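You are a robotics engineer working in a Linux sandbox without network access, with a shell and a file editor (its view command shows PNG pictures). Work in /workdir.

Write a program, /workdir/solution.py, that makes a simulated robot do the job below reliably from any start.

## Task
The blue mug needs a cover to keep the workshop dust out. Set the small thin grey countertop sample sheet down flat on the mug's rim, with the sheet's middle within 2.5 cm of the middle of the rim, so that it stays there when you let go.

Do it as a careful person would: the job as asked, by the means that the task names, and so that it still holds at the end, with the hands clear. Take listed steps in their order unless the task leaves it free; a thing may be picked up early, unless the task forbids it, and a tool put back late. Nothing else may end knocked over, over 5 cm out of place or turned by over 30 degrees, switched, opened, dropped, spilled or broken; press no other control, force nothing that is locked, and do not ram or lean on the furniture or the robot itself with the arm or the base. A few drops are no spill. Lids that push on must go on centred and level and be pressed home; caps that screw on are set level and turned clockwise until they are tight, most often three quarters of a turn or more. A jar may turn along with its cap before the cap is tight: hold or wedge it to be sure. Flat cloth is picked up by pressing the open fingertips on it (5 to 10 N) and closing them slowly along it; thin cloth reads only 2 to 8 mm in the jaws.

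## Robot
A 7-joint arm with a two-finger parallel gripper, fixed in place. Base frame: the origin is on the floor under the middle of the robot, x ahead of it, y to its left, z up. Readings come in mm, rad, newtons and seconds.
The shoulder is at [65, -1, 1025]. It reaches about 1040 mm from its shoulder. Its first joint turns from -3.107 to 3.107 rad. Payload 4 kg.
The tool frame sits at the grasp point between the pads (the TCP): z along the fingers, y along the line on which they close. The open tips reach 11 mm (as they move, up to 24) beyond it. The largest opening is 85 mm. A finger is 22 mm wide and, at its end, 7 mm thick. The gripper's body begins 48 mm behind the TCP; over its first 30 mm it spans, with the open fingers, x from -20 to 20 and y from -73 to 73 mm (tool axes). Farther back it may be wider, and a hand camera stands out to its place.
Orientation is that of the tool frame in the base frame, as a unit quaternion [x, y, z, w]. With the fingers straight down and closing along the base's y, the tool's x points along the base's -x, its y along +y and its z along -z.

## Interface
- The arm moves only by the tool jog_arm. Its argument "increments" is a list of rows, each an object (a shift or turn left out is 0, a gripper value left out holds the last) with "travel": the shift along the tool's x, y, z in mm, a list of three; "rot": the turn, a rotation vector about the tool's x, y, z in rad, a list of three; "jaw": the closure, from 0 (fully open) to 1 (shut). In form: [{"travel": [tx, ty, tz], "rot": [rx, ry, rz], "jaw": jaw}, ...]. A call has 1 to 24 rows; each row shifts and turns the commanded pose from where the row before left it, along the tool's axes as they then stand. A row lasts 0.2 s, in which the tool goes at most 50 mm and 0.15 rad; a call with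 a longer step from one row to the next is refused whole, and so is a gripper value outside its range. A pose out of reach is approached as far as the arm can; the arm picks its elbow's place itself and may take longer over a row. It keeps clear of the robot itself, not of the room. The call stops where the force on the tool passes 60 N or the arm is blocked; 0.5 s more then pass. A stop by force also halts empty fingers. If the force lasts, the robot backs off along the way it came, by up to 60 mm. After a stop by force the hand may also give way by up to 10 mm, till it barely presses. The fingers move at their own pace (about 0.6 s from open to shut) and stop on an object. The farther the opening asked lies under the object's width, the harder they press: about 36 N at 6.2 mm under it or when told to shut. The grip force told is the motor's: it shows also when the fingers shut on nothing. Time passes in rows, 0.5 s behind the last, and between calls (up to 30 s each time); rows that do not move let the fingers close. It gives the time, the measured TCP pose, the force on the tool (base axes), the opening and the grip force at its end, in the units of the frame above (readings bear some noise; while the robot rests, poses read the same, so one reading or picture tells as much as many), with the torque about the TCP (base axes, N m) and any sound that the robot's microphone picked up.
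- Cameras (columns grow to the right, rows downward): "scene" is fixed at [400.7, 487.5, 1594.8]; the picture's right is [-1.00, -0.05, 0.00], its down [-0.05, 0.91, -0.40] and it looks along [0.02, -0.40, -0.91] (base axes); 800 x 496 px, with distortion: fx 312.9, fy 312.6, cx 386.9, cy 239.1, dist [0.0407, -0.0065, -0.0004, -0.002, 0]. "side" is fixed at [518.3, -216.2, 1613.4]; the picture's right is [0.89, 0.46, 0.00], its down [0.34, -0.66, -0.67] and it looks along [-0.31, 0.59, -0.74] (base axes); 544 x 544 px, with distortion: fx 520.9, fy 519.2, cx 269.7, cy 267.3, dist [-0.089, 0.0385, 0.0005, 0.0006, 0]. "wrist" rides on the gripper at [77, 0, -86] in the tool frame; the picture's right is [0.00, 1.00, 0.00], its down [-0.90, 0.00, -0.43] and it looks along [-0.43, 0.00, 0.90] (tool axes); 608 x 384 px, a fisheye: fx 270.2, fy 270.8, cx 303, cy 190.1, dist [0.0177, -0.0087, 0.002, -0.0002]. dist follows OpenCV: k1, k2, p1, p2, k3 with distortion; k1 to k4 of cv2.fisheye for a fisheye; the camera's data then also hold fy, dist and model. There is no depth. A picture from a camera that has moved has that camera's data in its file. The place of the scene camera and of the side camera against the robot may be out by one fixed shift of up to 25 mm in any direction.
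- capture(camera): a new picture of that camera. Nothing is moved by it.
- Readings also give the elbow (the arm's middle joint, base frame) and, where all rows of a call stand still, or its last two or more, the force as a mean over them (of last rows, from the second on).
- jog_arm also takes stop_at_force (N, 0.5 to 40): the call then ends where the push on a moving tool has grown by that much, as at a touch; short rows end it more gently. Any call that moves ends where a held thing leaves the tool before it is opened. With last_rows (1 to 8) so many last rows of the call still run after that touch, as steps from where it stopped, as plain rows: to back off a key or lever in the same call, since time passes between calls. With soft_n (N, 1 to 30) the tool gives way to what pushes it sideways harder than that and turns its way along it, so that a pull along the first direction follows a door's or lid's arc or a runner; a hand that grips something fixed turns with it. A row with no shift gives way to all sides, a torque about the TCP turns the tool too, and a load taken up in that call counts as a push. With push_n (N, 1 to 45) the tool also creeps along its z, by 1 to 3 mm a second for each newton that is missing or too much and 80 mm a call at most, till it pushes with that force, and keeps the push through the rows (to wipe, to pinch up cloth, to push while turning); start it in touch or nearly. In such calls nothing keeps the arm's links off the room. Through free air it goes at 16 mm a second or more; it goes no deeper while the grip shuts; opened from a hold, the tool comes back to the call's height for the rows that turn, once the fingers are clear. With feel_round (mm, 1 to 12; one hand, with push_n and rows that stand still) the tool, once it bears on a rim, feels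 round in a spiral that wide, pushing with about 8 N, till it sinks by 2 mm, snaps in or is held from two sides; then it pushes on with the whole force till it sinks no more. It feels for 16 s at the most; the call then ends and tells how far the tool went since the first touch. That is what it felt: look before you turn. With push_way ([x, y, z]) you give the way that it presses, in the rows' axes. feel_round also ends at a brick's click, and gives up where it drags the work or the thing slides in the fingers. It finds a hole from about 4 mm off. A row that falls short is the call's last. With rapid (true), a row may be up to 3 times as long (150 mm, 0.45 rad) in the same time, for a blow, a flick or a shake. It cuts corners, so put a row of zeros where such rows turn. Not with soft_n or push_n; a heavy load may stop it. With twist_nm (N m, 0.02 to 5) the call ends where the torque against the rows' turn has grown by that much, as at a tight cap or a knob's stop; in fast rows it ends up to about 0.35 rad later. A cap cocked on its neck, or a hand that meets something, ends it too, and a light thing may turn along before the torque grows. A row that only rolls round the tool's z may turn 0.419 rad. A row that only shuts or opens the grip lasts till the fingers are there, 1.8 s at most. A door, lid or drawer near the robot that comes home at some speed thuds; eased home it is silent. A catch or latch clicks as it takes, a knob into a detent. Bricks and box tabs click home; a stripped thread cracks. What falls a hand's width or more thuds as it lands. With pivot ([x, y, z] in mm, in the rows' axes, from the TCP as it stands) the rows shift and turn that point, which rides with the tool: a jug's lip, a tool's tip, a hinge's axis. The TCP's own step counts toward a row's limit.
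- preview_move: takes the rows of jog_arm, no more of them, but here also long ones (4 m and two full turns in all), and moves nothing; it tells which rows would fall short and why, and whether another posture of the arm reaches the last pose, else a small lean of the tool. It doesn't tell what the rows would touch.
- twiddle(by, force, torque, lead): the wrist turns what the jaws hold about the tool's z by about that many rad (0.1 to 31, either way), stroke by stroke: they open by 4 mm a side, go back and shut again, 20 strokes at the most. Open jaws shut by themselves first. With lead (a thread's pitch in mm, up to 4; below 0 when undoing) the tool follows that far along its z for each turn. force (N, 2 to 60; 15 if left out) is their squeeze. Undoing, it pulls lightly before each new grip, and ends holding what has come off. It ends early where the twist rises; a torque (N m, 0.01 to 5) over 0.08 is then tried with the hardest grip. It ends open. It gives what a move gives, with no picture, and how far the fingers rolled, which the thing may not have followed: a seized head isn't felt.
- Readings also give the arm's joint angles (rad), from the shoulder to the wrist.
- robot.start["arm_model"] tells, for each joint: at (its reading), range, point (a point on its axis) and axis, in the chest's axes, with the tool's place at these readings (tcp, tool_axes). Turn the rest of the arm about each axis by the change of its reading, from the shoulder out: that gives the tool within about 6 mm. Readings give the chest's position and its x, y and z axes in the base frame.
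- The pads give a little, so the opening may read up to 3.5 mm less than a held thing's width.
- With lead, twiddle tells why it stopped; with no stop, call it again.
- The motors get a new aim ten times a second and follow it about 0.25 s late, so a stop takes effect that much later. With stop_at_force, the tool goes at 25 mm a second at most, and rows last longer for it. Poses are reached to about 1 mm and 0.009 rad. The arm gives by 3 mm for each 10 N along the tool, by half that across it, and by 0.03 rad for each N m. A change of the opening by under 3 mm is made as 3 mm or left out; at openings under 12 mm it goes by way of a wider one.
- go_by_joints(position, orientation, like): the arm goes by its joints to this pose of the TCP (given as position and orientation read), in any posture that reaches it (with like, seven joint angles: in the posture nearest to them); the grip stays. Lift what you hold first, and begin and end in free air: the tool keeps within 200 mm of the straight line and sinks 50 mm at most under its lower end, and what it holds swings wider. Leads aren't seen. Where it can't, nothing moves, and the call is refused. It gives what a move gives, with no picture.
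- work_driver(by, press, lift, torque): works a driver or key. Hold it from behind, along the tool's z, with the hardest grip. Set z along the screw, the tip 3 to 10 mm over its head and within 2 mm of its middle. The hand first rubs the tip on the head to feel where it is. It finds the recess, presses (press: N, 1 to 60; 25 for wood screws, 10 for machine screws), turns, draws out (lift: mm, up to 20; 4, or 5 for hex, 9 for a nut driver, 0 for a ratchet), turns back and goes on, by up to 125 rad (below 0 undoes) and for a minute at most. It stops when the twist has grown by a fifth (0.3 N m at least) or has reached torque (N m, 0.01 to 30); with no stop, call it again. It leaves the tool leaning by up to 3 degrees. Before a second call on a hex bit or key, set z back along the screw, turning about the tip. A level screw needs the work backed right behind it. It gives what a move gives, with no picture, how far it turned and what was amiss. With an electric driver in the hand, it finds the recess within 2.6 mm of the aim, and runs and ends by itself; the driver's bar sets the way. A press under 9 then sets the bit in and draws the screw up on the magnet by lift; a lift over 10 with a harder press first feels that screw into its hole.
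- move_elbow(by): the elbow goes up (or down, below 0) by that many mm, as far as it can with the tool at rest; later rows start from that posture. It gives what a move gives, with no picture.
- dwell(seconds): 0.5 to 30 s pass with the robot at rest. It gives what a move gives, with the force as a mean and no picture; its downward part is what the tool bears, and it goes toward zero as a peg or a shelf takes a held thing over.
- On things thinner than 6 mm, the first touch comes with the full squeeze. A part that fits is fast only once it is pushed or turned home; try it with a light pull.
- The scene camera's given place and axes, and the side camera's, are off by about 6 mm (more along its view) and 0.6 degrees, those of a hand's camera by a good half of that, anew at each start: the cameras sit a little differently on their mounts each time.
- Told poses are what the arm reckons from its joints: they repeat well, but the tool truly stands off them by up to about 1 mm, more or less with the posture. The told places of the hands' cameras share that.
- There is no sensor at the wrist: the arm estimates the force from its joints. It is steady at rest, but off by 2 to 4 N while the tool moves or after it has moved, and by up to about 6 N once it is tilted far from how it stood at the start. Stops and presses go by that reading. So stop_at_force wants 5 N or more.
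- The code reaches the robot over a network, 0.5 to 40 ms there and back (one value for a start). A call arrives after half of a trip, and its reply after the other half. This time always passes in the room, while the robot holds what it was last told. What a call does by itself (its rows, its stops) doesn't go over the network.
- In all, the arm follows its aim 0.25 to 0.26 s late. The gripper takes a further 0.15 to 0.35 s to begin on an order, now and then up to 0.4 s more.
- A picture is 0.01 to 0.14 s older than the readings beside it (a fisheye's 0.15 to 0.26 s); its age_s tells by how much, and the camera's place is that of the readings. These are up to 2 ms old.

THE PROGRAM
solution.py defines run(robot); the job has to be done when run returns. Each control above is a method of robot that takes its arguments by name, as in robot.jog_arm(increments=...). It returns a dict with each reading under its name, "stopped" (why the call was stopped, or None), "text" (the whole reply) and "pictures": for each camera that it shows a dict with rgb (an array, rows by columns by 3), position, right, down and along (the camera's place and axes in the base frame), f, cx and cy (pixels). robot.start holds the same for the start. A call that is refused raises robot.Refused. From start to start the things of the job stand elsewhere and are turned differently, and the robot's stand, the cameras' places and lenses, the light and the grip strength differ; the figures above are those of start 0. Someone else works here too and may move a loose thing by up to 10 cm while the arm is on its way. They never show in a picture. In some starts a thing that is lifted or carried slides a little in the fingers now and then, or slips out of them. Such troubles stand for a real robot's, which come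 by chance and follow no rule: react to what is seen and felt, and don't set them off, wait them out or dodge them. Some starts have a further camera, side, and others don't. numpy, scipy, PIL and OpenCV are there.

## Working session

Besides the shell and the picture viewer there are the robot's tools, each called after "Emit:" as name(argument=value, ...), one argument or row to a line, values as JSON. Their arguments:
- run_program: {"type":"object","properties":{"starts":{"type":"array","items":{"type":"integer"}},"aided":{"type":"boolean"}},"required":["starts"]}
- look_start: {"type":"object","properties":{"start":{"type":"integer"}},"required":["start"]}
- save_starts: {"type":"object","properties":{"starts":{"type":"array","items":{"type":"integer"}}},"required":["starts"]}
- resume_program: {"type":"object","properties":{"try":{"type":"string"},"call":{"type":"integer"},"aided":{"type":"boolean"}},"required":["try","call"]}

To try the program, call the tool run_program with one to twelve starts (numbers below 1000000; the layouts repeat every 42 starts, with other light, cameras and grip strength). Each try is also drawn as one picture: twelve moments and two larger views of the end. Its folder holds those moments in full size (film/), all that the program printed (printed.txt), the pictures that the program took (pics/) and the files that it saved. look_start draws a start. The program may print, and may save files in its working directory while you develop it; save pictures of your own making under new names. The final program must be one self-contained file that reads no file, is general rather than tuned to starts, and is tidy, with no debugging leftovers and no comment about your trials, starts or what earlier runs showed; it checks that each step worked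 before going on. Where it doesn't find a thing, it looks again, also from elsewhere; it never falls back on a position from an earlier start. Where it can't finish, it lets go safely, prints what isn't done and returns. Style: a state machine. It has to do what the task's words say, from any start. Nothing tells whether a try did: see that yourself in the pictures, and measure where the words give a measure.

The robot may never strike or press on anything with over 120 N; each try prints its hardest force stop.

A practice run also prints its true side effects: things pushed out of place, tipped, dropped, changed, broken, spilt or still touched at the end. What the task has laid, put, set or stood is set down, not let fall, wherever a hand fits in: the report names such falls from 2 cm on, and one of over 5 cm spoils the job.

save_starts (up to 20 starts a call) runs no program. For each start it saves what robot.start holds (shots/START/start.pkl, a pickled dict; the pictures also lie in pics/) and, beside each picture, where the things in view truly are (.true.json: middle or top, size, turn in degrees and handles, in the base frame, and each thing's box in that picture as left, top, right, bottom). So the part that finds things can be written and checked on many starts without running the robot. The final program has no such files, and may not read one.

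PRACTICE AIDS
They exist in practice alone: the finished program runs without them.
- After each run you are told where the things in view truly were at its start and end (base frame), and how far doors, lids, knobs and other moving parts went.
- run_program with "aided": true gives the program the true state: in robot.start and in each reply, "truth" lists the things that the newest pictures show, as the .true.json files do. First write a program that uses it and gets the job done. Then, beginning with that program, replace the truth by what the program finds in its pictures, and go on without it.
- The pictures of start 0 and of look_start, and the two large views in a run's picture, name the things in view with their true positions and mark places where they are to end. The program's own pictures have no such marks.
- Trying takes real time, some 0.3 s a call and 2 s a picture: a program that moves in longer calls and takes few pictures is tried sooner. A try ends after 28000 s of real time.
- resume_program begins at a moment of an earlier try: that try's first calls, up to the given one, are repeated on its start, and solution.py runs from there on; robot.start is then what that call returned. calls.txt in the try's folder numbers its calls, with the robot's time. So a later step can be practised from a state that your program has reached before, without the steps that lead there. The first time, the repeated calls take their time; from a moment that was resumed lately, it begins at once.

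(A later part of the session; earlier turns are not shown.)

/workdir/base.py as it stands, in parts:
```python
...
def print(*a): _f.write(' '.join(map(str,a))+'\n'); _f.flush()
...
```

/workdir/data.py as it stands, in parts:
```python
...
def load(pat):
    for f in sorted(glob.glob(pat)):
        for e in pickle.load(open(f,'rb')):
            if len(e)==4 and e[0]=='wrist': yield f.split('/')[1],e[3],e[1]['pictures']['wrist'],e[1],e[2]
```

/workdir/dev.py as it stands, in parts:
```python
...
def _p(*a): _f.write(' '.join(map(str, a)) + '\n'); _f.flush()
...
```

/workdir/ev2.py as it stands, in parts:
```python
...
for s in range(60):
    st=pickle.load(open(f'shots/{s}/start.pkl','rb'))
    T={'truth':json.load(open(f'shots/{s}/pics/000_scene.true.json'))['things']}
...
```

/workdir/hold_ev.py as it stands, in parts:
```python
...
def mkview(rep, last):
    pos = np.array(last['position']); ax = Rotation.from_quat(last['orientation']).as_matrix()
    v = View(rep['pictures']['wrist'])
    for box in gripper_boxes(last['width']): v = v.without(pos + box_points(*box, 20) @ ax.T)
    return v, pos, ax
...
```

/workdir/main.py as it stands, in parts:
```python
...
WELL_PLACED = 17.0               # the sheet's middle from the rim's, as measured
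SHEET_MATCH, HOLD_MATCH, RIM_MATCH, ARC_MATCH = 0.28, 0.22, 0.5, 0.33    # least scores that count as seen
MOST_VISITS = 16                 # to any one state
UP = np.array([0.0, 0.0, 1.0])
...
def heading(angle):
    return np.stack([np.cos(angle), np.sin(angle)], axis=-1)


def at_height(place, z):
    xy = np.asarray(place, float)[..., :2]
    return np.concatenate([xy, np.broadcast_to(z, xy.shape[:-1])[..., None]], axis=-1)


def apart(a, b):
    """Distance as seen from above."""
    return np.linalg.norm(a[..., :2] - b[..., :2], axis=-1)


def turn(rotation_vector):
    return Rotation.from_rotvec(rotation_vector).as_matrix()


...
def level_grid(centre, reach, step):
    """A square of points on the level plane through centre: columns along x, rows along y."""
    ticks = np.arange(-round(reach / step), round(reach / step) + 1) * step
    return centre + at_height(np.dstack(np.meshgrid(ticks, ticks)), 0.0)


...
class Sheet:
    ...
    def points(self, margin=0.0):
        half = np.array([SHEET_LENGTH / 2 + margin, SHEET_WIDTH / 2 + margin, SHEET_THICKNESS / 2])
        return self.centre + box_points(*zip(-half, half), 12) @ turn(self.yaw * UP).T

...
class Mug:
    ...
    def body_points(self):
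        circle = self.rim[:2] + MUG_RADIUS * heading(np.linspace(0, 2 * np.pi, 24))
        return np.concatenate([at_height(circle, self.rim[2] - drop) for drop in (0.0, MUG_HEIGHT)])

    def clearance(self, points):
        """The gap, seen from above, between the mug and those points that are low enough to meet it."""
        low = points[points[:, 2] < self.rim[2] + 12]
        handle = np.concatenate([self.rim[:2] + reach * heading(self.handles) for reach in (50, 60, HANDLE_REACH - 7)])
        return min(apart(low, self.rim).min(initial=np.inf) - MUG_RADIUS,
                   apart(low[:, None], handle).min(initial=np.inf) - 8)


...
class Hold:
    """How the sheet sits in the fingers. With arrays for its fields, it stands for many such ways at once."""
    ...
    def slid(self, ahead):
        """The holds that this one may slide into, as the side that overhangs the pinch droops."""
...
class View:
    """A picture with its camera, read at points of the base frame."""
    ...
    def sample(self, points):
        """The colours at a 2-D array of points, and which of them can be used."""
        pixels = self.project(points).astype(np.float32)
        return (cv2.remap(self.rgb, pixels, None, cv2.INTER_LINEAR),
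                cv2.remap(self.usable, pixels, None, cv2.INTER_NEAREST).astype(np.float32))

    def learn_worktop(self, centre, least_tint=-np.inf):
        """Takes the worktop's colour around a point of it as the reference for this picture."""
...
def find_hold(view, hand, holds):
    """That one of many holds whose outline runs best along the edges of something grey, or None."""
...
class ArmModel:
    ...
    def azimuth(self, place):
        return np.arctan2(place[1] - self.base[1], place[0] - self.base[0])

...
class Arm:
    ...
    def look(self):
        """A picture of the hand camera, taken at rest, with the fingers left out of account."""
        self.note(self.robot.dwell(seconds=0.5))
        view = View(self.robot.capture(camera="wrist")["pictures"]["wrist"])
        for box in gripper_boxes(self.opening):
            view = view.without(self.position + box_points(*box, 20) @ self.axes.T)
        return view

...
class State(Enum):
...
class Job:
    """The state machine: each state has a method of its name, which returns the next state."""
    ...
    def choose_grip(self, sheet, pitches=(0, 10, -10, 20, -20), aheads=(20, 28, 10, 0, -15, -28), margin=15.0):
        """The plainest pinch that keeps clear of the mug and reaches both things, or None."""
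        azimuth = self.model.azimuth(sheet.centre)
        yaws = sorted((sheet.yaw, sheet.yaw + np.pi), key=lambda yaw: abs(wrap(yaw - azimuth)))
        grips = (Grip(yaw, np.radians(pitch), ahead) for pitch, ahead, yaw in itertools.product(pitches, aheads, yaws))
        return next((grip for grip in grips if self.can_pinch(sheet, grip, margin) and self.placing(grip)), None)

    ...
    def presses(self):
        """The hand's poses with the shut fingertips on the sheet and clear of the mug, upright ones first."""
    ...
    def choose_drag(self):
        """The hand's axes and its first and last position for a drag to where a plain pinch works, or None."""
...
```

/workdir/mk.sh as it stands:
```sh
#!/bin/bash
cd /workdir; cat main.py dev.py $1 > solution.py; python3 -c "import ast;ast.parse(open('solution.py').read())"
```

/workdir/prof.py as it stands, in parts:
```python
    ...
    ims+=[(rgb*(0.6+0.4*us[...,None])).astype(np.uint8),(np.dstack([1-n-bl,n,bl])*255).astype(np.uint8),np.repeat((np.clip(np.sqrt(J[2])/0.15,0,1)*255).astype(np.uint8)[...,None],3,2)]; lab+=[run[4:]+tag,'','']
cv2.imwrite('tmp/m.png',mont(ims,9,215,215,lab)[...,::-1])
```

Emit:
run_program(
  starts=[35,41,44,47,48,49,50,51,52,53],
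  aided=true,
)

```text
start 35: the program ran to its end; ended at 151 s after 103 calls; force stops 0; side effects: none; picture: runs/018_start35/film.png
truly, at the start (base frame, mm): countertop sample middle [373.0, 224.0, 891.0], turned -45.0 degrees; mug middle [264.0, 552.0, 936.0], turned 157.0 degrees
truly, at the end (base frame, mm): countertop sample middle [281.0, 545.0, 986.0], turned -165.0 degrees; mug middle [264.0, 552.0, 936.0], turned 157.0 degrees; cut list middle [537.0, 577.0, 889.0], its own corners [[413.0, 589.0, 889.0], [616.0, 481.0, 889.0], [661.0, 565.0, 889.0], [458.0, 673.0, 889.0]], 100% lying open

start 41: the program ran to its end; ended at 93 s after 75 calls; force stops 0; side effects: none; picture: runs/018_start41/film.png
truly, at the start (base frame, mm): countertop sample middle [585.0, 144.0, 891.0], turned -45.0 degrees; mug middle [481.0, 275.0, 936.0], turned -76.0 degrees
truly, at the end (base frame, mm): countertop sample middle [478.0, 293.0, 986.0], turned 34.0 degrees; mug middle [481.0, 275.0, 936.0], turned -76.0 degrees; cut list middle [502.0, 612.0, 889.0], its own corners [[378.0, 624.0, 889.0], [581.0, 516.0, 889.0], [626.0, 600.0, 889.0], [423.0, 708.0, 889.0]], 100% lying open

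start 44: the program ran to its end; ended at 101 s after 79 calls; force stops 0; side effects: none; picture: runs/018_start44/film.png
truly, at the start (base frame, mm): countertop sample middle [192.0, 372.0, 891.0], turned -45.0 degrees; mug middle [286.0, 427.0, 936.0], turned 95.0 degrees; cut list middle [466.0, 577.0, 889.0], its own corners [[343.0, 589.0, 889.0], [546.0, 481.0, 889.0], [590.0, 565.0, 889.0], [387.0, 673.0, 889.0]], 100% lying open
truly, at the end (base frame, mm): countertop sample middle [352.0, 384.0, 986.0], turned 92.0 degrees; mug middle [352.0, 400.0, 936.0], turned 97.0 degrees; cut list middle [466.0, 577.0, 889.0], its own corners [[343.0, 589.0, 889.0], [546.0, 481.0, 889.0], [590.0, 565.0, 889.0], [387.0, 673.0, 889.0]], 100% lying open

start 47: the program ran to its end; ended at 94 s after 75 calls; force stops 0; side effects: none; picture: runs/018_start47/film.png
truly, at the start (base frame, mm): countertop sample middle [356.0, 274.0, 891.0], turned -45.0 degrees; mug middle [264.0, 481.0, 936.0], turned -22.0 degrees
truly, at the end (base frame, mm): countertop sample middle [249.0, 487.0, 986.0], turned 26.0 degrees; mug middle [264.0, 481.0, 936.0], turned -22.0 degrees; cut list middle [537.0, 577.0, 889.0], its own corners [[414.0, 589.0, 889.0], [617.0, 481.0, 889.0], [661.0, 565.0, 889.0], [458.0, 673.0, 889.0]], 100% lying open

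start 48: the program ran to its end; ended at 175 s after 126 calls; force stops 0; side effects: none; picture: runs/018_start48/film.png
truly, at the start (base frame, mm): countertop sample middle [620.0, 371.0, 891.0], turned -45.0 degrees; mug middle [527.0, 316.0, 936.0], turned 49.0 degrees; cut list middle [466.0, 648.0, 889.0], its own corners [[343.0, 660.0, 889.0], [546.0, 552.0, 889.0], [590.0, 636.0, 889.0], [387.0, 744.0, 889.0]], 100% lying open
truly, at the end (base frame, mm): countertop sample middle [518.0, 305.0, 986.0], turned -20.0 degrees; mug middle [527.0, 316.0, 936.0], turned 49.0 degrees; cut list middle [466.0, 648.0, 889.0], its own corners [[343.0, 660.0, 889.0], [546.0, 552.0, 889.0], [590.0, 636.0, 889.0], [387.0, 744.0, 889.0]], 100% lying open

start 49: the program ran to its end; ended at 147 s after 101 calls; force stops 0; side effects: none; picture: runs/018_start49/film.png
truly, at the start (base frame, mm): countertop sample middle [752.0, 153.0, 891.0], turned -45.0 degrees; mug middle [327.0, 447.0, 936.0], turned 123.0 degrees
truly, at the end (base frame, mm): countertop sample middle [341.0, 433.0, 986.0], turned 74.0 degrees; mug middle [327.0, 447.0, 936.0], turned 123.0 degrees; cut list middle [573.0, 613.0, 889.0], its own corners [[449.0, 625.0, 889.0], [652.0, 517.0, 889.0], [696.0, 601.0, 889.0], [493.0, 708.0, 889.0]], 100% lying open

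start 50: the program ran to its end; ended at 120 s after 89 calls; force stops 0; side effects: none; picture: runs/018_start50/film.png
truly, at the start (base frame, mm): countertop sample middle [508.0, 214.0, 891.0], turned -45.0 degrees; mug middle [402.0, 386.0, 936.0], turned -25.0 degrees
truly, at the end (base frame, mm): countertop sample middle [388.0, 398.0, 986.0], turned -1.0 degrees; mug middle [402.0, 386.0, 936.0], turned -25.0 degrees; cut list middle [502.0, 613.0, 889.0], its own corners [[378.0, 625.0, 889.0], [581.0, 517.0, 889.0], [626.0, 601.0, 889.0], [423.0, 708.0, 889.0]], 100% lying open

start 51: the program ran to its end; ended at 180 s after 129 calls; force stops 0; side effects: none; picture: runs/018_start51/film.png
truly, at the start (base frame, mm): countertop sample middle [562.0, 79.0, 891.0], turned -45.0 degrees; mug middle [394.0, 329.0, 936.0], turned 50.0 degrees
truly, at the end (base frame, mm): countertop sample middle [384.0, 313.0, 986.0], turned 8.0 degrees; mug middle [394.0, 329.0, 936.0], turned 50.0 degrees; cut list middle [466.0, 577.0, 889.0], its own corners [[343.0, 589.0, 889.0], [546.0, 481.0, 889.0], [590.0, 565.0, 889.0], [387.0, 673.0, 889.0]], 100% lying open; island near top drawer middle [578.0, 412.0, 738.0], slid to 0.0 (shut 0.0, open 420.0)
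truly, parts that move: island near top drawer slides from 0 (shut) to 420 (open) mm: 0 at the start, 0 to 0 on the way, 0 at the end

start 52: the program ran to its end; ended at 182 s after 122 calls; force stops 0; side effects: none; picture: runs/018_start52/film.png
truly, at the start (base frame, mm): countertop sample middle [539.0, 399.0, 891.0], turned -45.0 degrees; mug middle [489.0, 272.0, 936.0], turned 111.0 degrees
truly, at the end (base frame, mm): countertop sample middle [496.0, 258.0, 986.0], turned 6.0 degrees; mug middle [489.0, 272.0, 936.0], turned 111.0 degrees; cut list middle [537.0, 648.0, 889.0], its own corners [[413.0, 660.0, 889.0], [616.0, 552.0, 889.0], [661.0, 636.0, 889.0], [458.0, 744.0, 889.0]], 100% lying open

start 53: the program ran to its end; ended at 134 s after 100 calls; force stops 0; side effects: none; picture: runs/018_start53/film.png
truly, at the start (base frame, mm): countertop sample middle [481.0, 335.0, 891.0], turned -45.0 degrees; mug middle [383.0, 519.0, 936.0], turned 51.0 degrees
truly, at the end (base frame, mm): countertop sample middle [373.0, 504.0, 986.0], turned 4.0 degrees; mug middle [383.0, 519.0, 936.0], turned 51.0 degrees; cut list middle [573.0, 613.0, 889.0], its own corners [[449.0, 625.0, 889.0], [652.0, 517.0, 889.0], [696.0, 601.0, 889.0], [493.0, 708.0, 889.0]], 100% lying open
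```

```bash
cd /workdir && cat > lg2.sh <<'E'
#!/bin/bash
# one-line summary per run
for d in "$@"; do echo "${d#runs/}: $(grep -E 'STATE|EXC|REFUSED|Traceback|provoked' $d/log.txt | awk '/STATE/{printf "%s ",$2} /EXC/{printf "<%s> ",$2} /REFUSED/{printf "<REF> "} /Traceback/{printf "<TB> "} /provoked/{printf "<P%s> ",$5}' | sed 's/find_mug find_sheet/F/g; s/approach/A/g; s/grip/G/g; s/carry/C/g; s/set_down/S/g; s/recover/R/g; s/check/K/g; s/find_mug/M/g') | $(grep -c 'CHANGE mug' $d/log.txt)m $(grep -E 'FINAL|Not done' $d/log.txt | tr '\n' ' ' | sed 's/the sheet is not set on the middle of the mug.s rim//')"; done | cut -c1-330
E
chmod +x lg2.sh; ./lg2.sh runs/018_*; grep -h "hold" runs/01[78]_*/log.txt | awk '{print $NF}' | sort | uniq -c; grep -B3 -A3 "EXC Blocked" runs/018_*/log.txt | cut -c1-220 | head -30
```

```text
018_start35: F A G C <P70> R F A drag R F A G C S K  | 0m FINAL [-0.5, 0.4, 986.0] tilt 0 
018_start41: F A G C <P24> R M K A G S K  | 0m FINAL [1.6, -0.4, 986.0] tilt 0 
018_start44: F A G C C <P22> R M K A G S K  | 1m FINAL [-2.3, 2.9, 986.0] tilt 0 
018_start47: F A G C <P24> R M K A G S K  | 0m FINAL [2.6, -1.1, 986.0] tilt 0 
018_start48: F A drag R F A G C <P28> R F A drag R F A G C S K  | 0m FINAL [3.5, 3.3, 986.0] tilt 0 
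018_start49: F A G C <P75> R F A drag R F A G C S K  | 0m FINAL [3.7, 1.9, 986.0] tilt 0 
018_start50: F A G C <P28> R F A G C S C S K  | 0m FINAL [3.2, 4.0, 986.0] tilt 180 
018_start51: F A G C <Slipped> R F A G C <P58> R F A drag R F A G C S K  | 0m FINAL [2.2, -1.4, 986.0] tilt 180 
018_start52: F A R F A G C <P31> R F A drag R F A G C S K  | 0m FINAL [0.2, 3.7, 986.0] tilt 0 
018_start53: F A G C <P70> R F A drag R F A G C S K  | 0m FINAL [2.0, -0.2, 986.0] tilt 0 
      1 0.22
      3 0.3
     37 0.4
    158 0.5
```

```bash
cd /workdir && grep -B4 -E "hold.*> 0.(22|3)$" runs/01[78]_*/log.txt | grep -E "INHAND|hold|capture" | cut -c1-150; for f in runs/01[78]_*/log.txt; do awk -v f=$f '/INHAND/{t=$6; x=$2} /hold \(/{gsub(/[(),\[\]]/,"",$5); if(t>=2 || ($5>=2.5 && $5<8) || $5<=-2.5) printf "%s T%s x%s est %s; ", substr(f,6,11), t, x, $5}' $f; done; echo; grep -h "the held thing" runs/01[78]_*/log.txt | grep -c stop_at_force
```

```text
runs/018_start44/log.txt-   #34 capture wrist
runs/018_start44/log.txt-   INHAND [14.3, 1.0, 28.6] tilt 1 [1000.0, 1005.0]
runs/018_start44/log.txt:     hold ([17.3, -2.1, 29.8], 24.5) score> 0.3
runs/018_start50/log.txt-   #68 capture wrist
runs/018_start50/log.txt-   INHAND [-19.8, -1.4, 30.1] tilt 180 [1001.0, 1005.0]
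runs/018_start50/log.txt:     hold ([-18.9, 2.6, 23.7], -20.0) score> 0.3
runs/018_start50/log.txt-   #79 capture wrist
runs/018_start50/log.txt-   INHAND [-21.4, -1.1, 30.6] tilt 180 [1000.0, 1004.0]
runs/018_start50/log.txt:     hold ([-18.9, 2.6, 23.7], -20.0) score> 0.22
runs/018_start50/log.txt-   #83 capture wrist
runs/018_start50/log.txt-   INHAND [-20.9, -1.5, 30.4] tilt 180 [984.0, 988.0]
runs/018_start50/log.txt:     hold ([-14.7, 2.6, 22.4], -20.6) score> 0.3
017_start33 T2 x[23.3, est 3.2; 017_start33 T0 x[18.5, est 20.0; 017_start33 T1 x[18.9, est 23.9; 017_start33 T2 x[17.8, est 23.9; 017_start33 T2 x[18.3, est 25.2; 017_start34 T180 x[19.8, est 0.0; 017_start34 T179 x[19.9, est 0.0; 017_start34 T180 x[19.5, est 0.0; 017_start34 T180 x[19.8, est 0.0; 017_start36 T180 x[24.3, est 0.0; 017_start36 T180 x[24.3, est 0.0; 017_start36 T180 x[24.6, est 0.0; 017_start36 T180 x[24.7, est 0.6; 017_start40 T0 x[21.2, est 2.6; 017_start40 T180 x[20.7, est 0.0; 017_start40 T180 x[20.5, est 0.0; 017_start40 T180 x[21.1, est 0.0; 017_start40 T180 x[20.3, est 0.0; 017_start41 T0 x[19.8, est 2.6; 017_start41 T0 x[20.6, est 2.6; 017_start41 T1 x[19.9, est 2.6; 017_start41 T0 x[19.6, est 2.6; 017_start41 T0 x[20.5, est 2.6; 017_start41 T0 x[20.6, est 2.6; 017_start41 T1 x[20.0, est 2.6; 017_start41 T0 x[19.6, est 2.6; 017_start41 T0 x[20.2, est 2.6; 017_start41 T0 x[20.1, est 3.2; 017_start41 T1 x[20.3, est 3.2; 017_start41 T1 x[19.2, est 2.6; 017_start41 T0 x[19.9, est 2.6; 017_start41 T0 x[19.7, est 2.6; 017_start41 T0 x[20.3, est 3.9; 017_start41 T1 x[20.0, est 3.2; 017_start41 T0 x[19.2, est 3.2; 017_start41 T1 x[19.3, est 3.9; 017_start41 T0 x[19.6, est 3.2; 017_start41 T1 x[20.3, est 3.9; 017_start41 T0 x[20.4, est 5.2; 017_start41 T2 x[20.1, est 4.5; 017_start41 T1 x[20.1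, est 5.2; 017_start41 T0 x[19.5, est 3.9; 017_start41 T1 x[20.0, est 5.2; 017_start41 T0 x[19.9, est 4.5; 017_start41 T0 x[19.6, est 5.8; 017_start41 T0 x[19.4, est 4.5; 017_start41 T2 x[19.4, est 5.8; 017_start41 T0 x[19.4, est 7.1; 017_start41 T1 x[19.7, est 4.5; 017_start41 T2 x[19.5, est 5.2; 017_start41 T1 x[19.8, est 5.2; 017_start41 T1 x[19.3, est 4.5; 017_start41 T2 x[20.0, est 7.1; 017_start41 T2 x[19.5, est 5.2; 017_start41 T1 x[19.5, est 5.8; 017_start41 T0 x[19.3, est 5.2; 017_start41 T1 x[19.3, est 3.9; 017_start41 T2 x[19.8, est 8.4; 017_start41 T2 x[20.2, est 6.5; 017_start41 T0 x[19.2, est 5.8; 017_start41 T0 x[19.6, est 3.9; 017_start41 T2 x[19.0, est 5.2; 017_start41 T3 x[19.4, est 7.7; 017_start41 T2 x[19.6, est 5.2; 017_start43 T2 x[23.4, est 3.2; 017_start43 T4 x[21.8, est 4.5; 017_start46 T180 x[-27.3, est 0.0; 017_start46 T180 x[-14.1, est 0.0; 017_start46 T173 x[-12.9, est -1.9; 017_start46 T175 x[-14.1, est -2.6; 017_start46 T179 x[-13.8, est -6.5; 017_start46 T177 x[-13.8, est -8.4; 017_start46 T179 x[-13.7, est -9.0; 017_start46 T180 x[-13.5, est -5.8; 018_start35 T2 x[23.4, est 2.6; 018_start35 T4 x[21.8, est 5.8; 018_start44 T0 x[15.0, est 20.0; 018_start44 T1 x[14.3, est 24.5; 018_start44 T4 x[14.8, est 23.2; 018_start50 T180 x[-21.0, est -20.0; 018_start50 T170 x[-20.2, est -20.0; 018_start50 T180 x[-19.8, est -20.0; 018_start50 T180 x[-20.3, est -20.0; 018_start50 T170 x[-20.0, est -20.0; 018_start50 T180 x[-21.4, est -20.0; 018_start50 T180 x[-20.9, est -20.6; 018_start51 T2 x[22.0, est 2.6; 018_start51 T180 x[22.5, est 0.0; 018_start51 T180 x[23.0, est 1.3; 018_start51 T177 x[22.4, est 3.9; 018_start51 T180 x[22.6, est 3.9; 
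0
```

```bash
cd /workdir && cat > t3.py <<'E'
import pickle,glob
from main import *
import main
import hold_ev; hold_ev.View=View
from hold_ev import mkview
S=[]
for d in sorted(glob.glob('runs/01[5-8]_*')):
    L=[e for e in pickle.load(open(d+'/log.pkl','rb')) if e[0]=='wrist' and e[3] in('approach','check')]
    for _,rep,last,st in L[:1]+L[-1:]:
        if last['position'][2]<1050: continue
        v,pos,ax=mkview(rep,dict(last,width=52)); v.learn_worktop(at_height(v.origin,890))
        class H: position=pos; axes=ax
        sc=0
        for main.HOLD_MATCH in np.arange(.05,.5,.025):
            if find_hold(v,H,Hold(np.array([20.,0,19]),0.).slid(20)) is None: break
            sc=main.HOLD_MATCH
        S.append(sc)
print(len(S),np.percentile(S,[10,50,75,90,100]))
E
python3 t3.py
```

```text
85 [0.   0.1  0.3  0.35 0.4 ]
```

```bash
cd /workdir && sed -i 's/= 0.28, 0.22, 0.5, 0.33/= 0.28, 0.17, 0.5, 0.33/' main.py && cat > t4.py <<'E'
import pickle
from main import *
import json,glob
ims=[]
for s in (0,7,44):
    st=pickle.load(open(f'shots/{s}/start.pkl','rb')); v=View(st['pictures']['scene'])
    g=level_grid(np.array([500,450,889.]),700,2.5); rgb,_=v.sample(g); im=np.ascontiguousarray(rgb.astype(np.uint8))
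    P=lambda x,y:(int((x+200)/2.5),int((y+250)/2.5))
    for u in range(300,1200,100): cv2.line(im,P((u-700)/2**.5,(u+700)/2**.5),P((u+700)/2**.5,(u-700)/2**.5),(255,0,0),1); cv2.putText(im,str(u),P(u/2**.5,u/2**.5),0,.4,(0,0,255))
    for w in range(-600,601,100): cv2.line(im,P((300-w)/2**.5,(300+w)/2**.5),P((1200-w)/2**.5,(1200+w)/2**.5),(0,160,0),1); cv2.putText(im,str(w),P((280-w)/2**.5,(280+w)/2**.5),0,.4,(0,0,0))
    ims.append(im)
cv2.imwrite('tmp/m.png',np.hstack(ims)[...,::-1])
E
python3 t4.py; cat geo.py | head -20; python3 geo.py | head -44 | cut -c1-130
```

```text
import json,numpy as np
def tip(w): return 11+np.sqrt(57.15**2-(37.6-(85-w)/2)**2)-43.04
for s in range(42):
    t=json.load(open(f'shots/{s}/pics/000_scene.true.json'))['things']
    sh=np.array(t[0]['centre'][:2]); m=t[1]; y=np.radians(m['yaw']); hd=np.array([np.cos(y),np.sin(y)]); mc=np.array(m['centre'][:2])-19*hd
    u=np.array([1,-1])/2**.5; v=np.array([1,1])/2**.5
    d=mc-sh; h=mc+70*hd-sh
    print(s,'mug u,v',round(d@u),round(d@v),'handle',round(h@u),round(h@v),' reach sheet',round(np.hypot(sh[0]-60,sh[1])),'mug',round(np.hypot(mc[0]-60,mc[1])),' sheet uv',round(sh@u),round(sh@v),'mug uv',round(mc@u),round(mc@v))
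0 mug u,v -434 126 handle -504 133  reach sheet 440 mug 548  sheet uv 265 422 mug uv -169 548
1 mug u,v -188 -65 handle -127 -99  reach sheet 545 mug 450  sheet uv 222 557 mug uv 34 492
2 mug u,v 42 93 handle -11 138  reach sheet 395 mug 467  sheet uv -127 399 mug uv -85 492
3 mug u,v -304 19 handle -305 89  reach sheet 568 mug 655  sheet uv 54 610 mug uv -249 629
4 mug u,v -116 80 handle -167 127  reach sheet 377 mug 454  sheet uv 107 414 mug uv -9 493
5 mug u,v -229 74 handle -164 101  reach sheet 403 mug 522  sheet uv 58 445 mug uv -171 519
6 mug u,v -26 -124 handle -30 -54  reach sheet 672 mug 546  sheet uv 176 701 mug uv 151 577
7 mug u,v -490 -97 handle -558 -82  reach sheet 709 mug 513  sheet uv 424 640 mug uv -66 543
8 mug u,v -214 40 handle -149 64  reach sheet 496 mug 511  sheet uv 208 511 mug uv -7 551
9 mug u,v -294 39 handle -300 109  reach sheet 508 mug 450  sheet uv 342 453 mug uv 48 492
10 mug u,v 72 -133 handle 8 -104  reach sheet 623 mug 505  sheet uv 99 663 mug uv 171 530
11 mug u,v -197 42 handle -205 112  reach sheet 538 mug 592  sheet uv 103 577 mug uv -94 619
12 mug u,v -38 -97 handle -87 -148  reach sheet 572 mug 479  sheet uv 6 613 mug uv -32 516
13 mug u,v -204 -61 handle -262 -21  reach sheet 510 mug 500  sheet uv 26 552 mug uv -178 491
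14 mug u,v 80 -78 handle 10 -83  reach sheet 564 mug 492  sheet uv 43 606 mug uv 123 528
15 mug u,v -381 -81 handle -365 -149  reach sheet 583 mug 451  sheet uv 310 560 mug uv -71 479
16 mug u,v -100 157 handle -142 101  reach sheet 474 mug 618  sheet uv 149 504 mug uv 49 661
17 mug u,v -126 41 handle -135 110  reach sheet 486 mug 577  sheet uv -125 499 mug uv -252 539
18 mug u,v -166 -70 handle -117 -120  reach sheet 562 mug 503  sheet uv 95 602 mug uv -71 533
19 mug u,v -127 125 handle -96 62  reach sheet 418 mug 558  sheet uv 40 460 mug uv -87 585
20 mug u,v -545 43 handle -601 0  reach sheet 547 mug 527  sheet uv 371 480 mug uv -174 523
21 mug u,v -235 -77 handle -177 -38  reach sheet 507 mug 517  sheet uv -13 547 mug uv -248 470
22 mug u,v -105 -29 handle -173 -9  reach sheet 555 mug 470  sheet uv 394 472 mug uv 288 443
23 mug u,v 198 31 handle 266 16  reach sheet 546 mug 557  sheet uv -110 567 mug uv 87 598
24 mug u,v -61 166 handle -74 235  reach sheet 456 mug 590  sheet uv 255 446 mug uv 195 612
25 mug u,v -51 -172 handle -120 -183  reach sheet 642 mug 469  sheet uv 79 683 mug uv 28 511
26 mug u,v -155 197 handle -99 155  reach sheet 383 mug 586  sheet uv 91 422 mug uv -64 619
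27 mug u,v -236 -136 handle -271 -75  reach sheet 650 mug 466  sheet uv 289 644 mug uv 53 508
28 mug u,v -135 215 handle -77 253  reach sheet 422 mug 559  sheet uv 305 372 mug uv 170 587
29 mug u,v -183 59 handle -119 86  reach sheet 576 mug 555  sheet uv 363 521 mug uv 180 580
30 mug u,v -186 53 handle -166 120  reach sheet 492 mug 591  sheet uv -7 532 mug uv -193 585
31 mug u,v -239 55 handle -175 27  reach sheet 399 mug 461  sheet uv 145 428 mug uv -94 483
32 mug u,v -619 74 handle -630 143  reach sheet 496 mug 499  sheet uv 395 391 mug uv -223 465
33 mug u,v 172 89 handle 220 141  reach sheet 479 mug 639  sheet uv 219 488 mug uv 392 577
34 mug u,v -163 35 handle -222 -3  reach sheet 541 mug 580  sheet uv 110 579 mug uv -53 614
35 mug u,v -291 162 handle -356 136  reach sheet 385 mug 588  sheet uv 105 422 mug uv -186 584
36 mug u,v -218 -79 handle -158 -42  reach sheet 443 mug 422  sheet uv 47 486 mug uv -170 407
37 mug u,v -339 84 handle -369 147  reach sheet 418 mug 552  sheet uv 132 451 mug uv -208 535
38 mug u,v -621 170 handle -575 117  reach sheet 478 mug 585  sheet uv 378 383 mug uv -243 553
39 mug u,v 171 162 handle 177 232  reach sheet 394 mug 497  sheet uv -169 375 mug uv 2 538
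40 mug u,v -321 -75 handle -256 -47  reach sheet 652 mug 558  sheet uv 244 663 mug uv -77 588
41 mug u,v -182 29 handle -122 -7  reach sheet 544 mug 509  sheet uv 312 515 mug uv 129 544
```

View /workdir/tmp/m.png

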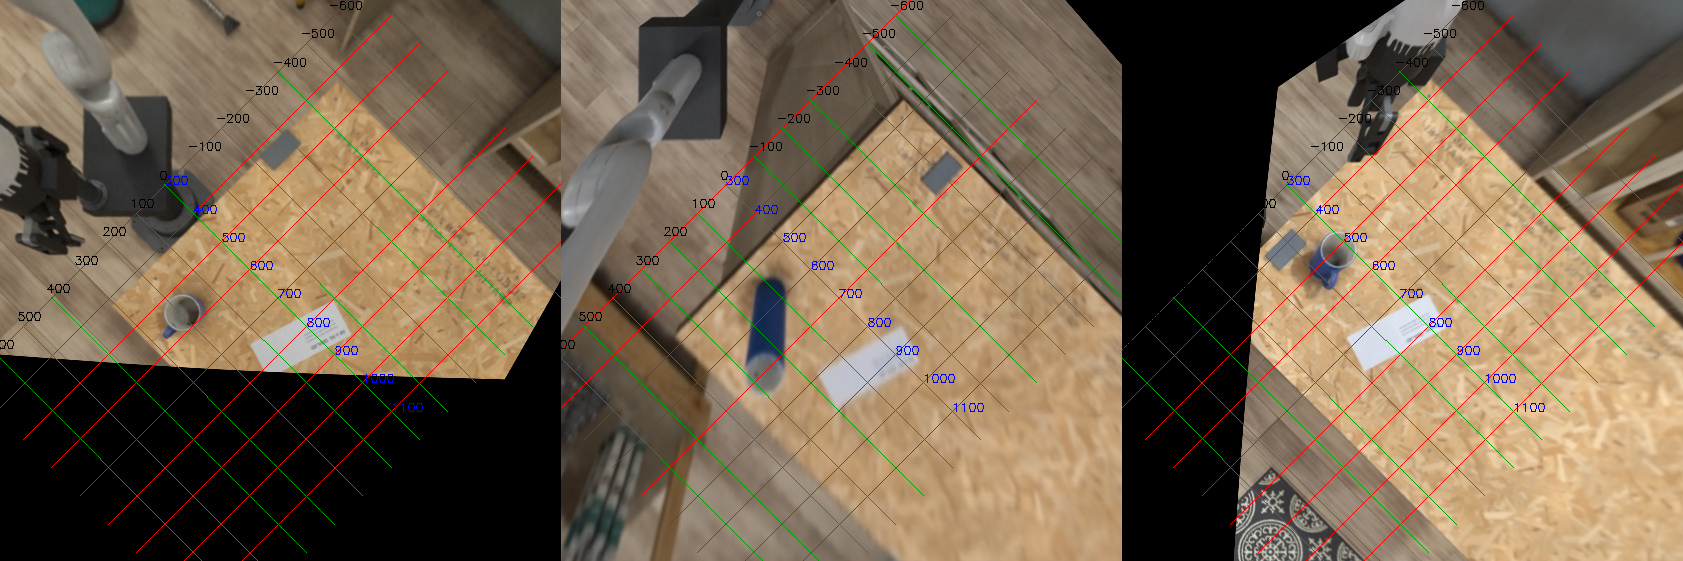

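```bash
cd /workdir && cat > stress.py <<'E'
import pickle,json,sys,time
from main import *
import main
from collections import Counter
class R: Refused=ValueError
rng=np.random.default_rng(int(sys.argv[1])); C=Counter()
U=np.array([1,1])/2**.5; W=np.array([-1,1])/2**.5
class V:
    def without(s,*a): return s
for s in range(int(sys.argv[1])%2,42,2):
    r=R(); r.start=pickle.load(open(f'shots/{s}/start.pkl','rb'))
    t=json.load(open(f'shots/{s}/pics/000_scene.true.json'))['things']
    sh0=np.array(t[0]['centre'][:2],float); y=np.radians(t[1]['yaw']); mc0=np.array(t[1]['centre'][:2])-19*heading(y)
    pap=[x for x in t if x['name'].startswith('cut')]; pc=np.array(pap[0]['centre'][:2]) if pap else np.array([500,612])
    u0=min(sh0@U-37,385)
    def free(p):
        q=(p[...,:2]-pc)@turn(np.radians(-28)*UP)[:2,:2]
        return (p[...,:2]@U>u0)&(p[...,:2]@W<330)&(p[...,:2]@W>-470)&~((abs(q[...,0])<115)&(abs(q[...,1])<48))
    main.is_bare=lambda v,p: (~free(p)).mean()<0.1
    for k in range(14):
        d=rng.uniform(50,100)*heading(rng.uniform(0,7)); sh,mc=(sh0+d,mc0) if k%2 else (sh0,mc0+d)
        j=Job(r); j.seen_top=889.; j.mug=Mug(at_height(mc,984.),y+np.radians([-10,0,10])); j.sheet=Sheet(at_height(sh,891.),np.radians(135)); j.sheet_overview=V()
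        if j.mug.clearance(j.sheet.points())<3 or not free(j.sheet.points()).all() or not free(j.mug.body_points()).all(): continue
        t0=time.time(); g=j.choose_grip(j.sheet)
        res='drag' if g is None else 'plain' if g.pitch==0 and g.ahead>=10 else 'rear' if g.pitch==0 else 'pitch%+d%s'%(round(np.degrees(g.pitch)),'rear' if g.ahead<10 else '')
        if g is None and j.choose_drag() is None:
            res='NONE'; print(s,'sheet',sh.round(),'r',round(apart(j.sheet.centre,j.model.base)),'mug',mc.round(),'r',round(apart(j.mug.rim,j.model.base)),'gap',round(j.mug.clearance(j.sheet.points())),'presses',len(list(j.presses())),'%.0fs'%(time.time()-t0))
        C[res]+=1
print(C)
E
python3 stress.py 0 & python3 stress.py 1; wait
```

```text
Counter({'plain': 210, 'rear': 12, 'pitch+10': 7, 'drag': 7})
Counter({'plain': 167, 'drag': 17, 'rear': 16, 'pitch+10': 7, 'pitch+20': 6})
```

```bash
cd /workdir && python3 - <<'E'
import pickle
K={}
for s in range(54,60):
    st=pickle.load(open(f'shots/{s}/start.pkl','rb')); print(s, list(st['pictures']), st['position'], round(st['pictures']['wrist']['f'],1))
print([s for s in range(60) if 'side' not in pickle.load(open(f'shots/{s}/start.pkl','rb'))['pictures']])
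for s in (3,20,32,38,33,16,26,7): print(s, round(pickle.load(open(f'shots/{s}/start.pkl','rb'))['pictures']['wrist']['f'],1))
E
```

```text
54 ['scene', 'wrist', 'side'] [353.5, 294.2, 1150.7] 270.2
55 ['scene', 'wrist', 'side'] [156.6, 401.2, 1098.0] 270.2
56 ['scene', 'wrist', 'side'] [370.5, 66.0, 1192.3] 270.2
57 ['scene', 'wrist', 'side'] [448.8, -99.3, 1097.0] 270.2
58 ['scene', 'wrist', 'side'] [185.6, 327.4, 1132.7] 270.2
59 ['scene', 'wrist', 'side'] [432.2, 157.0, 1199.3] 270.2
[]
3 270.2
20 270.2
32 270.2
38 270.2
33 270.2
16 270.2
26 270.2
7 270.2
```

```bash
cd /workdir && cat > hookE.py <<'E'
def _hook(job, px):
    global find_hold, MOST_VISITS, blue_spot
    x = px.start['position'][0]; st = {'n': 0}
    mode = {353.5: 'askew', 156.6: 'far', 370.5: 'giveup', 448.8: 'blind', 185.6: 'noside', 432.2: 'blind'}.get(x, 'blind')
    _p('   provoked a b c', mode)
    if mode == 'askew':
        fh = find_hold
        def find_hold(*a):
            st['n'] += 1
            return None if st['n'] == 3 else fh(*a)
    if mode == 'far':
        m = job.model; sv = m.solve
        def solve(p, a):
            q = sv(p, a)
            if job.hold is not None and job.mug is not None and apart(p, job.mug.rim) < 70 and p[2] < 1045 and a[:2, 2] @ heading(m.azimuth(p)) < 0.12: return None
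            return q
        m.solve = solve
    if mode == 'giveup':
        MOST_VISITS = 2
        job.set_down = lambda: State.CARRY
    if mode == 'blind':
        job.arm.fixed_views = lambda: []
        fs = job.find_sheet
        def f():
            job.views = []
            return fs()
        job.find_sheet = f
    if mode == 'noside':
        px.start = dict(px.start, pictures={k: v for k, v in px.start['pictures'].items() if k != 'side'})
E
./mk.sh hookE.py
```

```text
(no output)
```

Emit:
run_program(
  starts=[54,55,56,57,58,59,62,74],
  aided=true,
)

```text
start 54: the program ran to its end; ended at 121 s after 87 calls; force stops 0; side effects: none; picture: runs/019_start54/film.png
truly, at the start (base frame, mm): countertop sample middle [438.0, 429.0, 891.0], turned -45.0 degrees; mug middle [323.0, 387.0, 936.0], turned -179.0 degrees
truly, at the end (base frame, mm): countertop sample middle [343.0, 387.0, 986.0], turned -66.0 degrees; mug middle [323.0, 387.0, 936.0], turned -179.0 degrees; cut list middle [466.0, 648.0, 889.0], its own corners [[343.0, 660.0, 889.0], [546.0, 552.0, 889.0], [590.0, 636.0, 889.0], [387.0, 744.0, 889.0]], 100% lying open

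start 55: the program ran to its end; ended at 185 s after 134 calls; force stops 0; side effects: none; picture: runs/019_start55/film.png
truly, at the start (base frame, mm): countertop sample middle [409.0, 372.0, 891.0], turned -45.0 degrees; mug middle [218.0, 492.0, 936.0], turned 100.0 degrees; cut list middle [467.0, 577.0, 889.0], its own corners [[343.0, 589.0, 889.0], [546.0, 481.0, 889.0], [591.0, 565.0, 889.0], [387.0, 673.0, 889.0]], 100% lying open
truly, at the end (base frame, mm): countertop sample middle [224.0, 474.0, 986.0], turned -128.0 degrees; mug middle [218.0, 492.0, 936.0], turned 100.0 degrees; cut list middle [467.0, 577.0, 889.0], its own corners [[343.0, 589.0, 889.0], [546.0, 481.0, 889.0], [591.0, 565.0, 889.0], [387.0, 673.0, 889.0]], 100% lying open

start 56: the program ran to its end; ended at 105 s after 69 calls; force stops 0; side effects: none; picture: runs/019_start56/film.png
truly, at the start (base frame, mm): countertop sample middle [459.0, 398.0, 891.0], turned -45.0 degrees; mug middle [446.0, 299.0, 936.0], turned 139.0 degrees
truly, at the end (base frame, mm): countertop sample middle [488.0, 406.0, 891.0], turned -45.0 degrees; mug middle [446.0, 299.0, 936.0], turned 139.0 degrees; cut list middle [502.0, 613.0, 889.0], its own corners [[378.0, 625.0, 889.0], [581.0, 517.0, 889.0], [626.0, 601.0, 889.0], [423.0, 708.0, 889.0]], 100% lying open

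start 57: the program ran to its end; ended at 262 s after 171 calls; force stops 0; side effects: none; picture: runs/019_start57/film.png
truly, at the start (base frame, mm): countertop sample middle [615.0, 177.0, 891.0], turned -45.0 degrees; mug middle [278.0, 373.0, 936.0], turned -122.0 degrees
truly, at the end (base frame, mm): countertop sample middle [291.0, 388.0, 986.0], turned 61.0 degrees; mug middle [278.0, 373.0, 936.0], turned -122.0 degrees; cut list middle [537.0, 577.0, 889.0], its own corners [[414.0, 589.0, 889.0], [617.0, 481.0, 889.0], [661.0, 565.0, 889.0], [458.0, 673.0, 889.0]], 100% lying open

start 58: the program ran to its end; ended at 61 s after 46 calls; force stops 0; side effects: none; picture: runs/019_start58/film.png
truly, at the start (base frame, mm): countertop sample middle [462.0, 251.0, 891.0], turned -45.0 degrees; mug middle [483.0, 430.0, 936.0], turned -172.0 degrees
truly, at the end (base frame, mm): countertop sample middle [501.0, 431.0, 986.0], turned -12.0 degrees; mug middle [483.0, 430.0, 936.0], turned -172.0 degrees; cut list middle [573.0, 613.0, 889.0], its own corners [[449.0, 625.0, 889.0], [652.0, 517.0, 889.0], [696.0, 601.0, 889.0], [493.0, 708.0, 889.0]], 100% lying open

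start 59: the program ran to its end; ended at 75 s after 52 calls; force stops 0; side effects: none; picture: runs/019_start59/film.png
truly, at the start (base frame, mm): countertop sample middle [264.0, 441.0, 891.0], turned -45.0 degrees; mug middle [215.0, 574.0, 936.0], turned 52.0 degrees
truly, at the end (base frame, mm): countertop sample middle [203.0, 559.0, 986.0], turned 31.0 degrees; mug middle [215.0, 574.0, 936.0], turned 52.0 degrees; cut list middle [431.0, 613.0, 889.0], its own corners [[307.0, 625.0, 889.0], [510.0, 517.0, 889.0], [555.0, 601.0, 889.0], [352.0, 708.0, 889.0]], 100% lying open

start 62: the program ran to its end; ended at 106 s after 78 calls; force stops 0; side effects: none; picture: runs/019_start62/film.png
truly, at the start (base frame, mm): countertop sample middle [602.0, 77.0, 891.0], turned -45.0 degrees; mug middle [227.0, 495.0, 936.0], turned 172.0 degrees
truly, at the end (base frame, mm): countertop sample middle [245.0, 492.0, 986.0], turned 42.0 degrees; mug middle [227.0, 495.0, 936.0], turned 172.0 degrees; cut list middle [573.0, 613.0, 889.0], its own corners [[449.0, 625.0, 889.0], [652.0, 517.0, 889.0], [696.0, 601.0, 889.0], [493.0, 708.0, 889.0]], 100% lying open

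start 74: the program ran to its end; ended at 244 s after 179 calls; force stops 0; side effects: none; picture: runs/019_start74/film.png
truly, at the start (base frame, mm): countertop sample middle [556.0, -3.0, 891.0], turned -45.0 degrees; mug middle [182.0, 502.0, 936.0], turned 54.0 degrees
truly, at the end (base frame, mm): countertop sample middle [173.0, 488.0, 986.0], turned 38.0 degrees; mug middle [182.0, 502.0, 936.0], turned 54.0 degrees; cut list middle [467.0, 577.0, 889.0], its own corners [[343.0, 589.0, 889.0], [546.0, 481.0, 889.0], [591.0, 565.0, 889.0], [387.0, 673.0, 889.0]], 100% lying open
truly, parts that move: island near top drawer slides from 0 (shut) to 420 (open) mm: 0 at the start, 0 to 0 on the way, 0 at the end
```

```bash
cd /workdir && ./lg2.sh runs/019_*; cat runs/019_start55/log.txt | grep -E "STATE|est top|left the|hold" | cut -c1-150 | sed -n '7,60p' | grep -vE "find_|^$" | awk '{print}' | cut -c1-150 | head -44
```

```text
019_start54: <Paskew> F A G C S <Askew> put_back R F A G C S K  | 0m FINAL [1.0, -0.3, 986.0] tilt 0 
019_start55: <Pfar> F A G C <Slipped> R F A G C <Slipped> R F A G C <Slipped> R F A G C S K  | 0m FINAL [2.7, 0.7, 986.0] tilt 0 
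019_start56: <Pgiveup> F A drag R F A G C C put_back R  | 0m Not done: , because the step CARRY kept failing. FINAL [26.7, 105.5, 1002.0] tilt 0 
019_start57: <Pblind> F A G C <Slipped> R F A G C <Slipped> R F A G <Slipped> R F A G C S K  | 0m FINAL [2.9, -1.1, 986.0] tilt 0 
019_start58: <Pnoside> F A G C S K  | 0m FINAL [-0.8, -1.6, 986.0] tilt 0 
019_start59: <Pblind> F A G C S K  | 0m FINAL [-0.3, -0.0, 986.0] tilt 0 
019_start62: <Pblind> F <REF> A A G C S K  | 0m FINAL [-0.8, -0.4, 986.0] tilt 0 
019_start74: <Pblind> F A R F A R F A R F A R F <REF> <REF> A G C S K  | 0m FINAL [2.2, 1.4, 986.0] tilt 0 
STATE grip
     hold ([20.2, -1.3, 14.6], 0.0) score> 0.5
   est top 894.5 889.8 mug [223.7, 475.7, 989.5] n 3 err [2.4, 2.4] herr [-5.0, 5.0] sheet [406.6, 371.8, 896.5] 135 grip 135 0 20
STATE carry
   #33 jog_arm 5  t 48.7 p [421.0, 357.9, 1021.7] F [0.7, 0.4, 0.3] w 46.4 gf 0.1 j [0.74, 0.5, -0.06, 1.27, 0.03, 1.37, 1.54] STOP stopped in row 5: 
   est top 894.5 889.8 mug [223.7, 475.7, 989.5] n 3 err [2.4, 2.4] herr [-5.0, 5.0] sheet [406.6, 371.8, 896.5] 135 grip 135 0 20
STATE recover
   est top 894.5 889.8 mug [223.7, 475.7, 989.5] n 3 err [2.4, 2.4] herr [-5.0, 5.0] sheet [406.6, 371.8, 896.5] 135 grip 135 0 20
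   est top 894.5 889.8 mug [219.3, 475.3, 989.5] n 3 err [-2.0, 2.0] herr [-5.0, 5.0] sheet [406.6, 371.8, 896.5] 135 grip 135 0 20
   est top 894.5 889.8 mug [223.2, 475.3, 989.5] n 3 err [1.9, 2.0] herr [-5.0, 5.0] sheet [411.8, 363.9, 896.5] 108 grip 135 0 20
STATE approach
   est top 894.5 889.8 mug [223.2, 475.3, 989.5] n 3 err [1.9, 2.0] herr [-5.0, 5.0] sheet [411.0, 361.9, 896.5] 108 grip 108 10 20
STATE grip
     hold ([11.0, -1.1, 18.0], 10.0) score> 0.4
   est top 894.5 889.6 mug [223.2, 475.3, 989.5] n 3 err [1.9, 2.0] herr [-5.0, 5.0] sheet [410.9, 362.2, 890.5] 109 grip 108 10 20
STATE carry
   #62 jog_arm 5  t 92.9 p [414.9, 348.8, 1023.5] F [-0.6, -0.5, -0.4] w 47.5 gf 0.0 j [0.68, 0.42, 0.01, 1.41, -0.17, 1.25, 1.26] STOP stopped in row
   est top 894.5 889.6 mug [223.2, 475.3, 989.5] n 3 err [1.9, 2.0] herr [-5.0, 5.0] sheet [410.9, 362.2, 890.5] 109 grip 108 10 20
STATE recover
   est top 894.5 889.6 mug [223.2, 475.3, 989.5] n 3 err [1.9, 2.0] herr [-5.0, 5.0] sheet [410.9, 362.2, 890.5] 109 grip 108 10 20
   est top 894.5 889.6 mug [219.0, 475.2, 989.5] n 3 err [-2.3, 1.9] herr [-5.0, 5.0] sheet [410.9, 362.2, 890.5] 109 grip 108 10 20
   est top 894.5 889.6 mug [224.1, 475.8, 989.5] n 3 err [2.8, 2.5] herr [-5.0, 5.0] sheet [420.0, 331.0, 894.5] 77 grip 108 10 20
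STATE approach
   est top 894.5 889.6 mug [224.1, 475.8, 989.5] n 3 err [2.8, 2.5] herr [-5.0, 5.0] sheet [419.8, 330.2, 896.5] 77 grip 77 10 20
STATE grip
     hold ([9.9, -0.5, 19.2], 10.0) score> 0.4
   est top 894.5 889.5 mug [224.1, 475.8, 989.5] n 3 err [2.8, 2.5] herr [-5.0, 5.0] sheet [420.6, 330.3, 890.5] 76 grip 77 10 20
STATE carry
   #88 jog_arm 5  t 129.8 p [415.5, 317.3, 1022.9] F [-0.4, -0.7, -0.6] w 47.5 gf 0.2 j [0.85, 0.32, 0.26, 1.57, -0.22, 1.14, 0.82] STOP stopped in ro
   est top 894.5 889.5 mug [224.1, 475.8, 989.5] n 3 err [2.8, 2.5] herr [-5.0, 5.0] sheet [420.6, 330.3, 890.5] 76 grip 77 10 20
STATE recover
   est top 894.5 889.5 mug [224.1, 475.8, 989.5] n 3 err [2.8, 2.5] herr [-5.0, 5.0] sheet [420.6, 330.3, 890.5] 76 grip 77 10 20
   est top 894.5 889.5 mug [219.5, 475.5, 989.5] n 3 err [-1.8, 2.2] herr [-5.0, 5.0] sheet [420.6, 330.3, 890.5] 76 grip 77 10 20
   est top 894.5 889.5 mug [224.0, 475.5, 989.5] n 3 err [2.7, 2.2] herr [-5.0, 5.0] sheet [418.1, 330.3, 894.5] 78 grip 77 10 20
STATE approach
   est top 894.5 889.5 mug [224.0, 475.5, 989.5] n 3 err [2.7, 2.2] herr [-5.0, 5.0] sheet [417.8, 328.8, 896.5] 78 grip 78 10 20
STATE grip
     hold ([10.5, -1.0, 19.1], 10.0) score> 0.5
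   est top 894.5 889.4 mug [224.0, 475.5, 989.5] n 3 err [2.7, 2.2] herr [-5.0, 5.0] sheet [417.9, 329.0, 890.5] 77 grip 78 10 20
STATE carry
     hold ([10.1, -1.0, 19.5], 11.3) score> 0.5
   est top 894.5 889.4 mug [223.4, 474.6, 989.5] n 3 err [2.1, 1.3] herr [-5.0, 5.0] sheet [417.9, 329.0, 890.5] 77 grip 78 10 20
STATE set_down
     hold ([10.2, -1.0, 19.0], 10.0) score> 0.5
```

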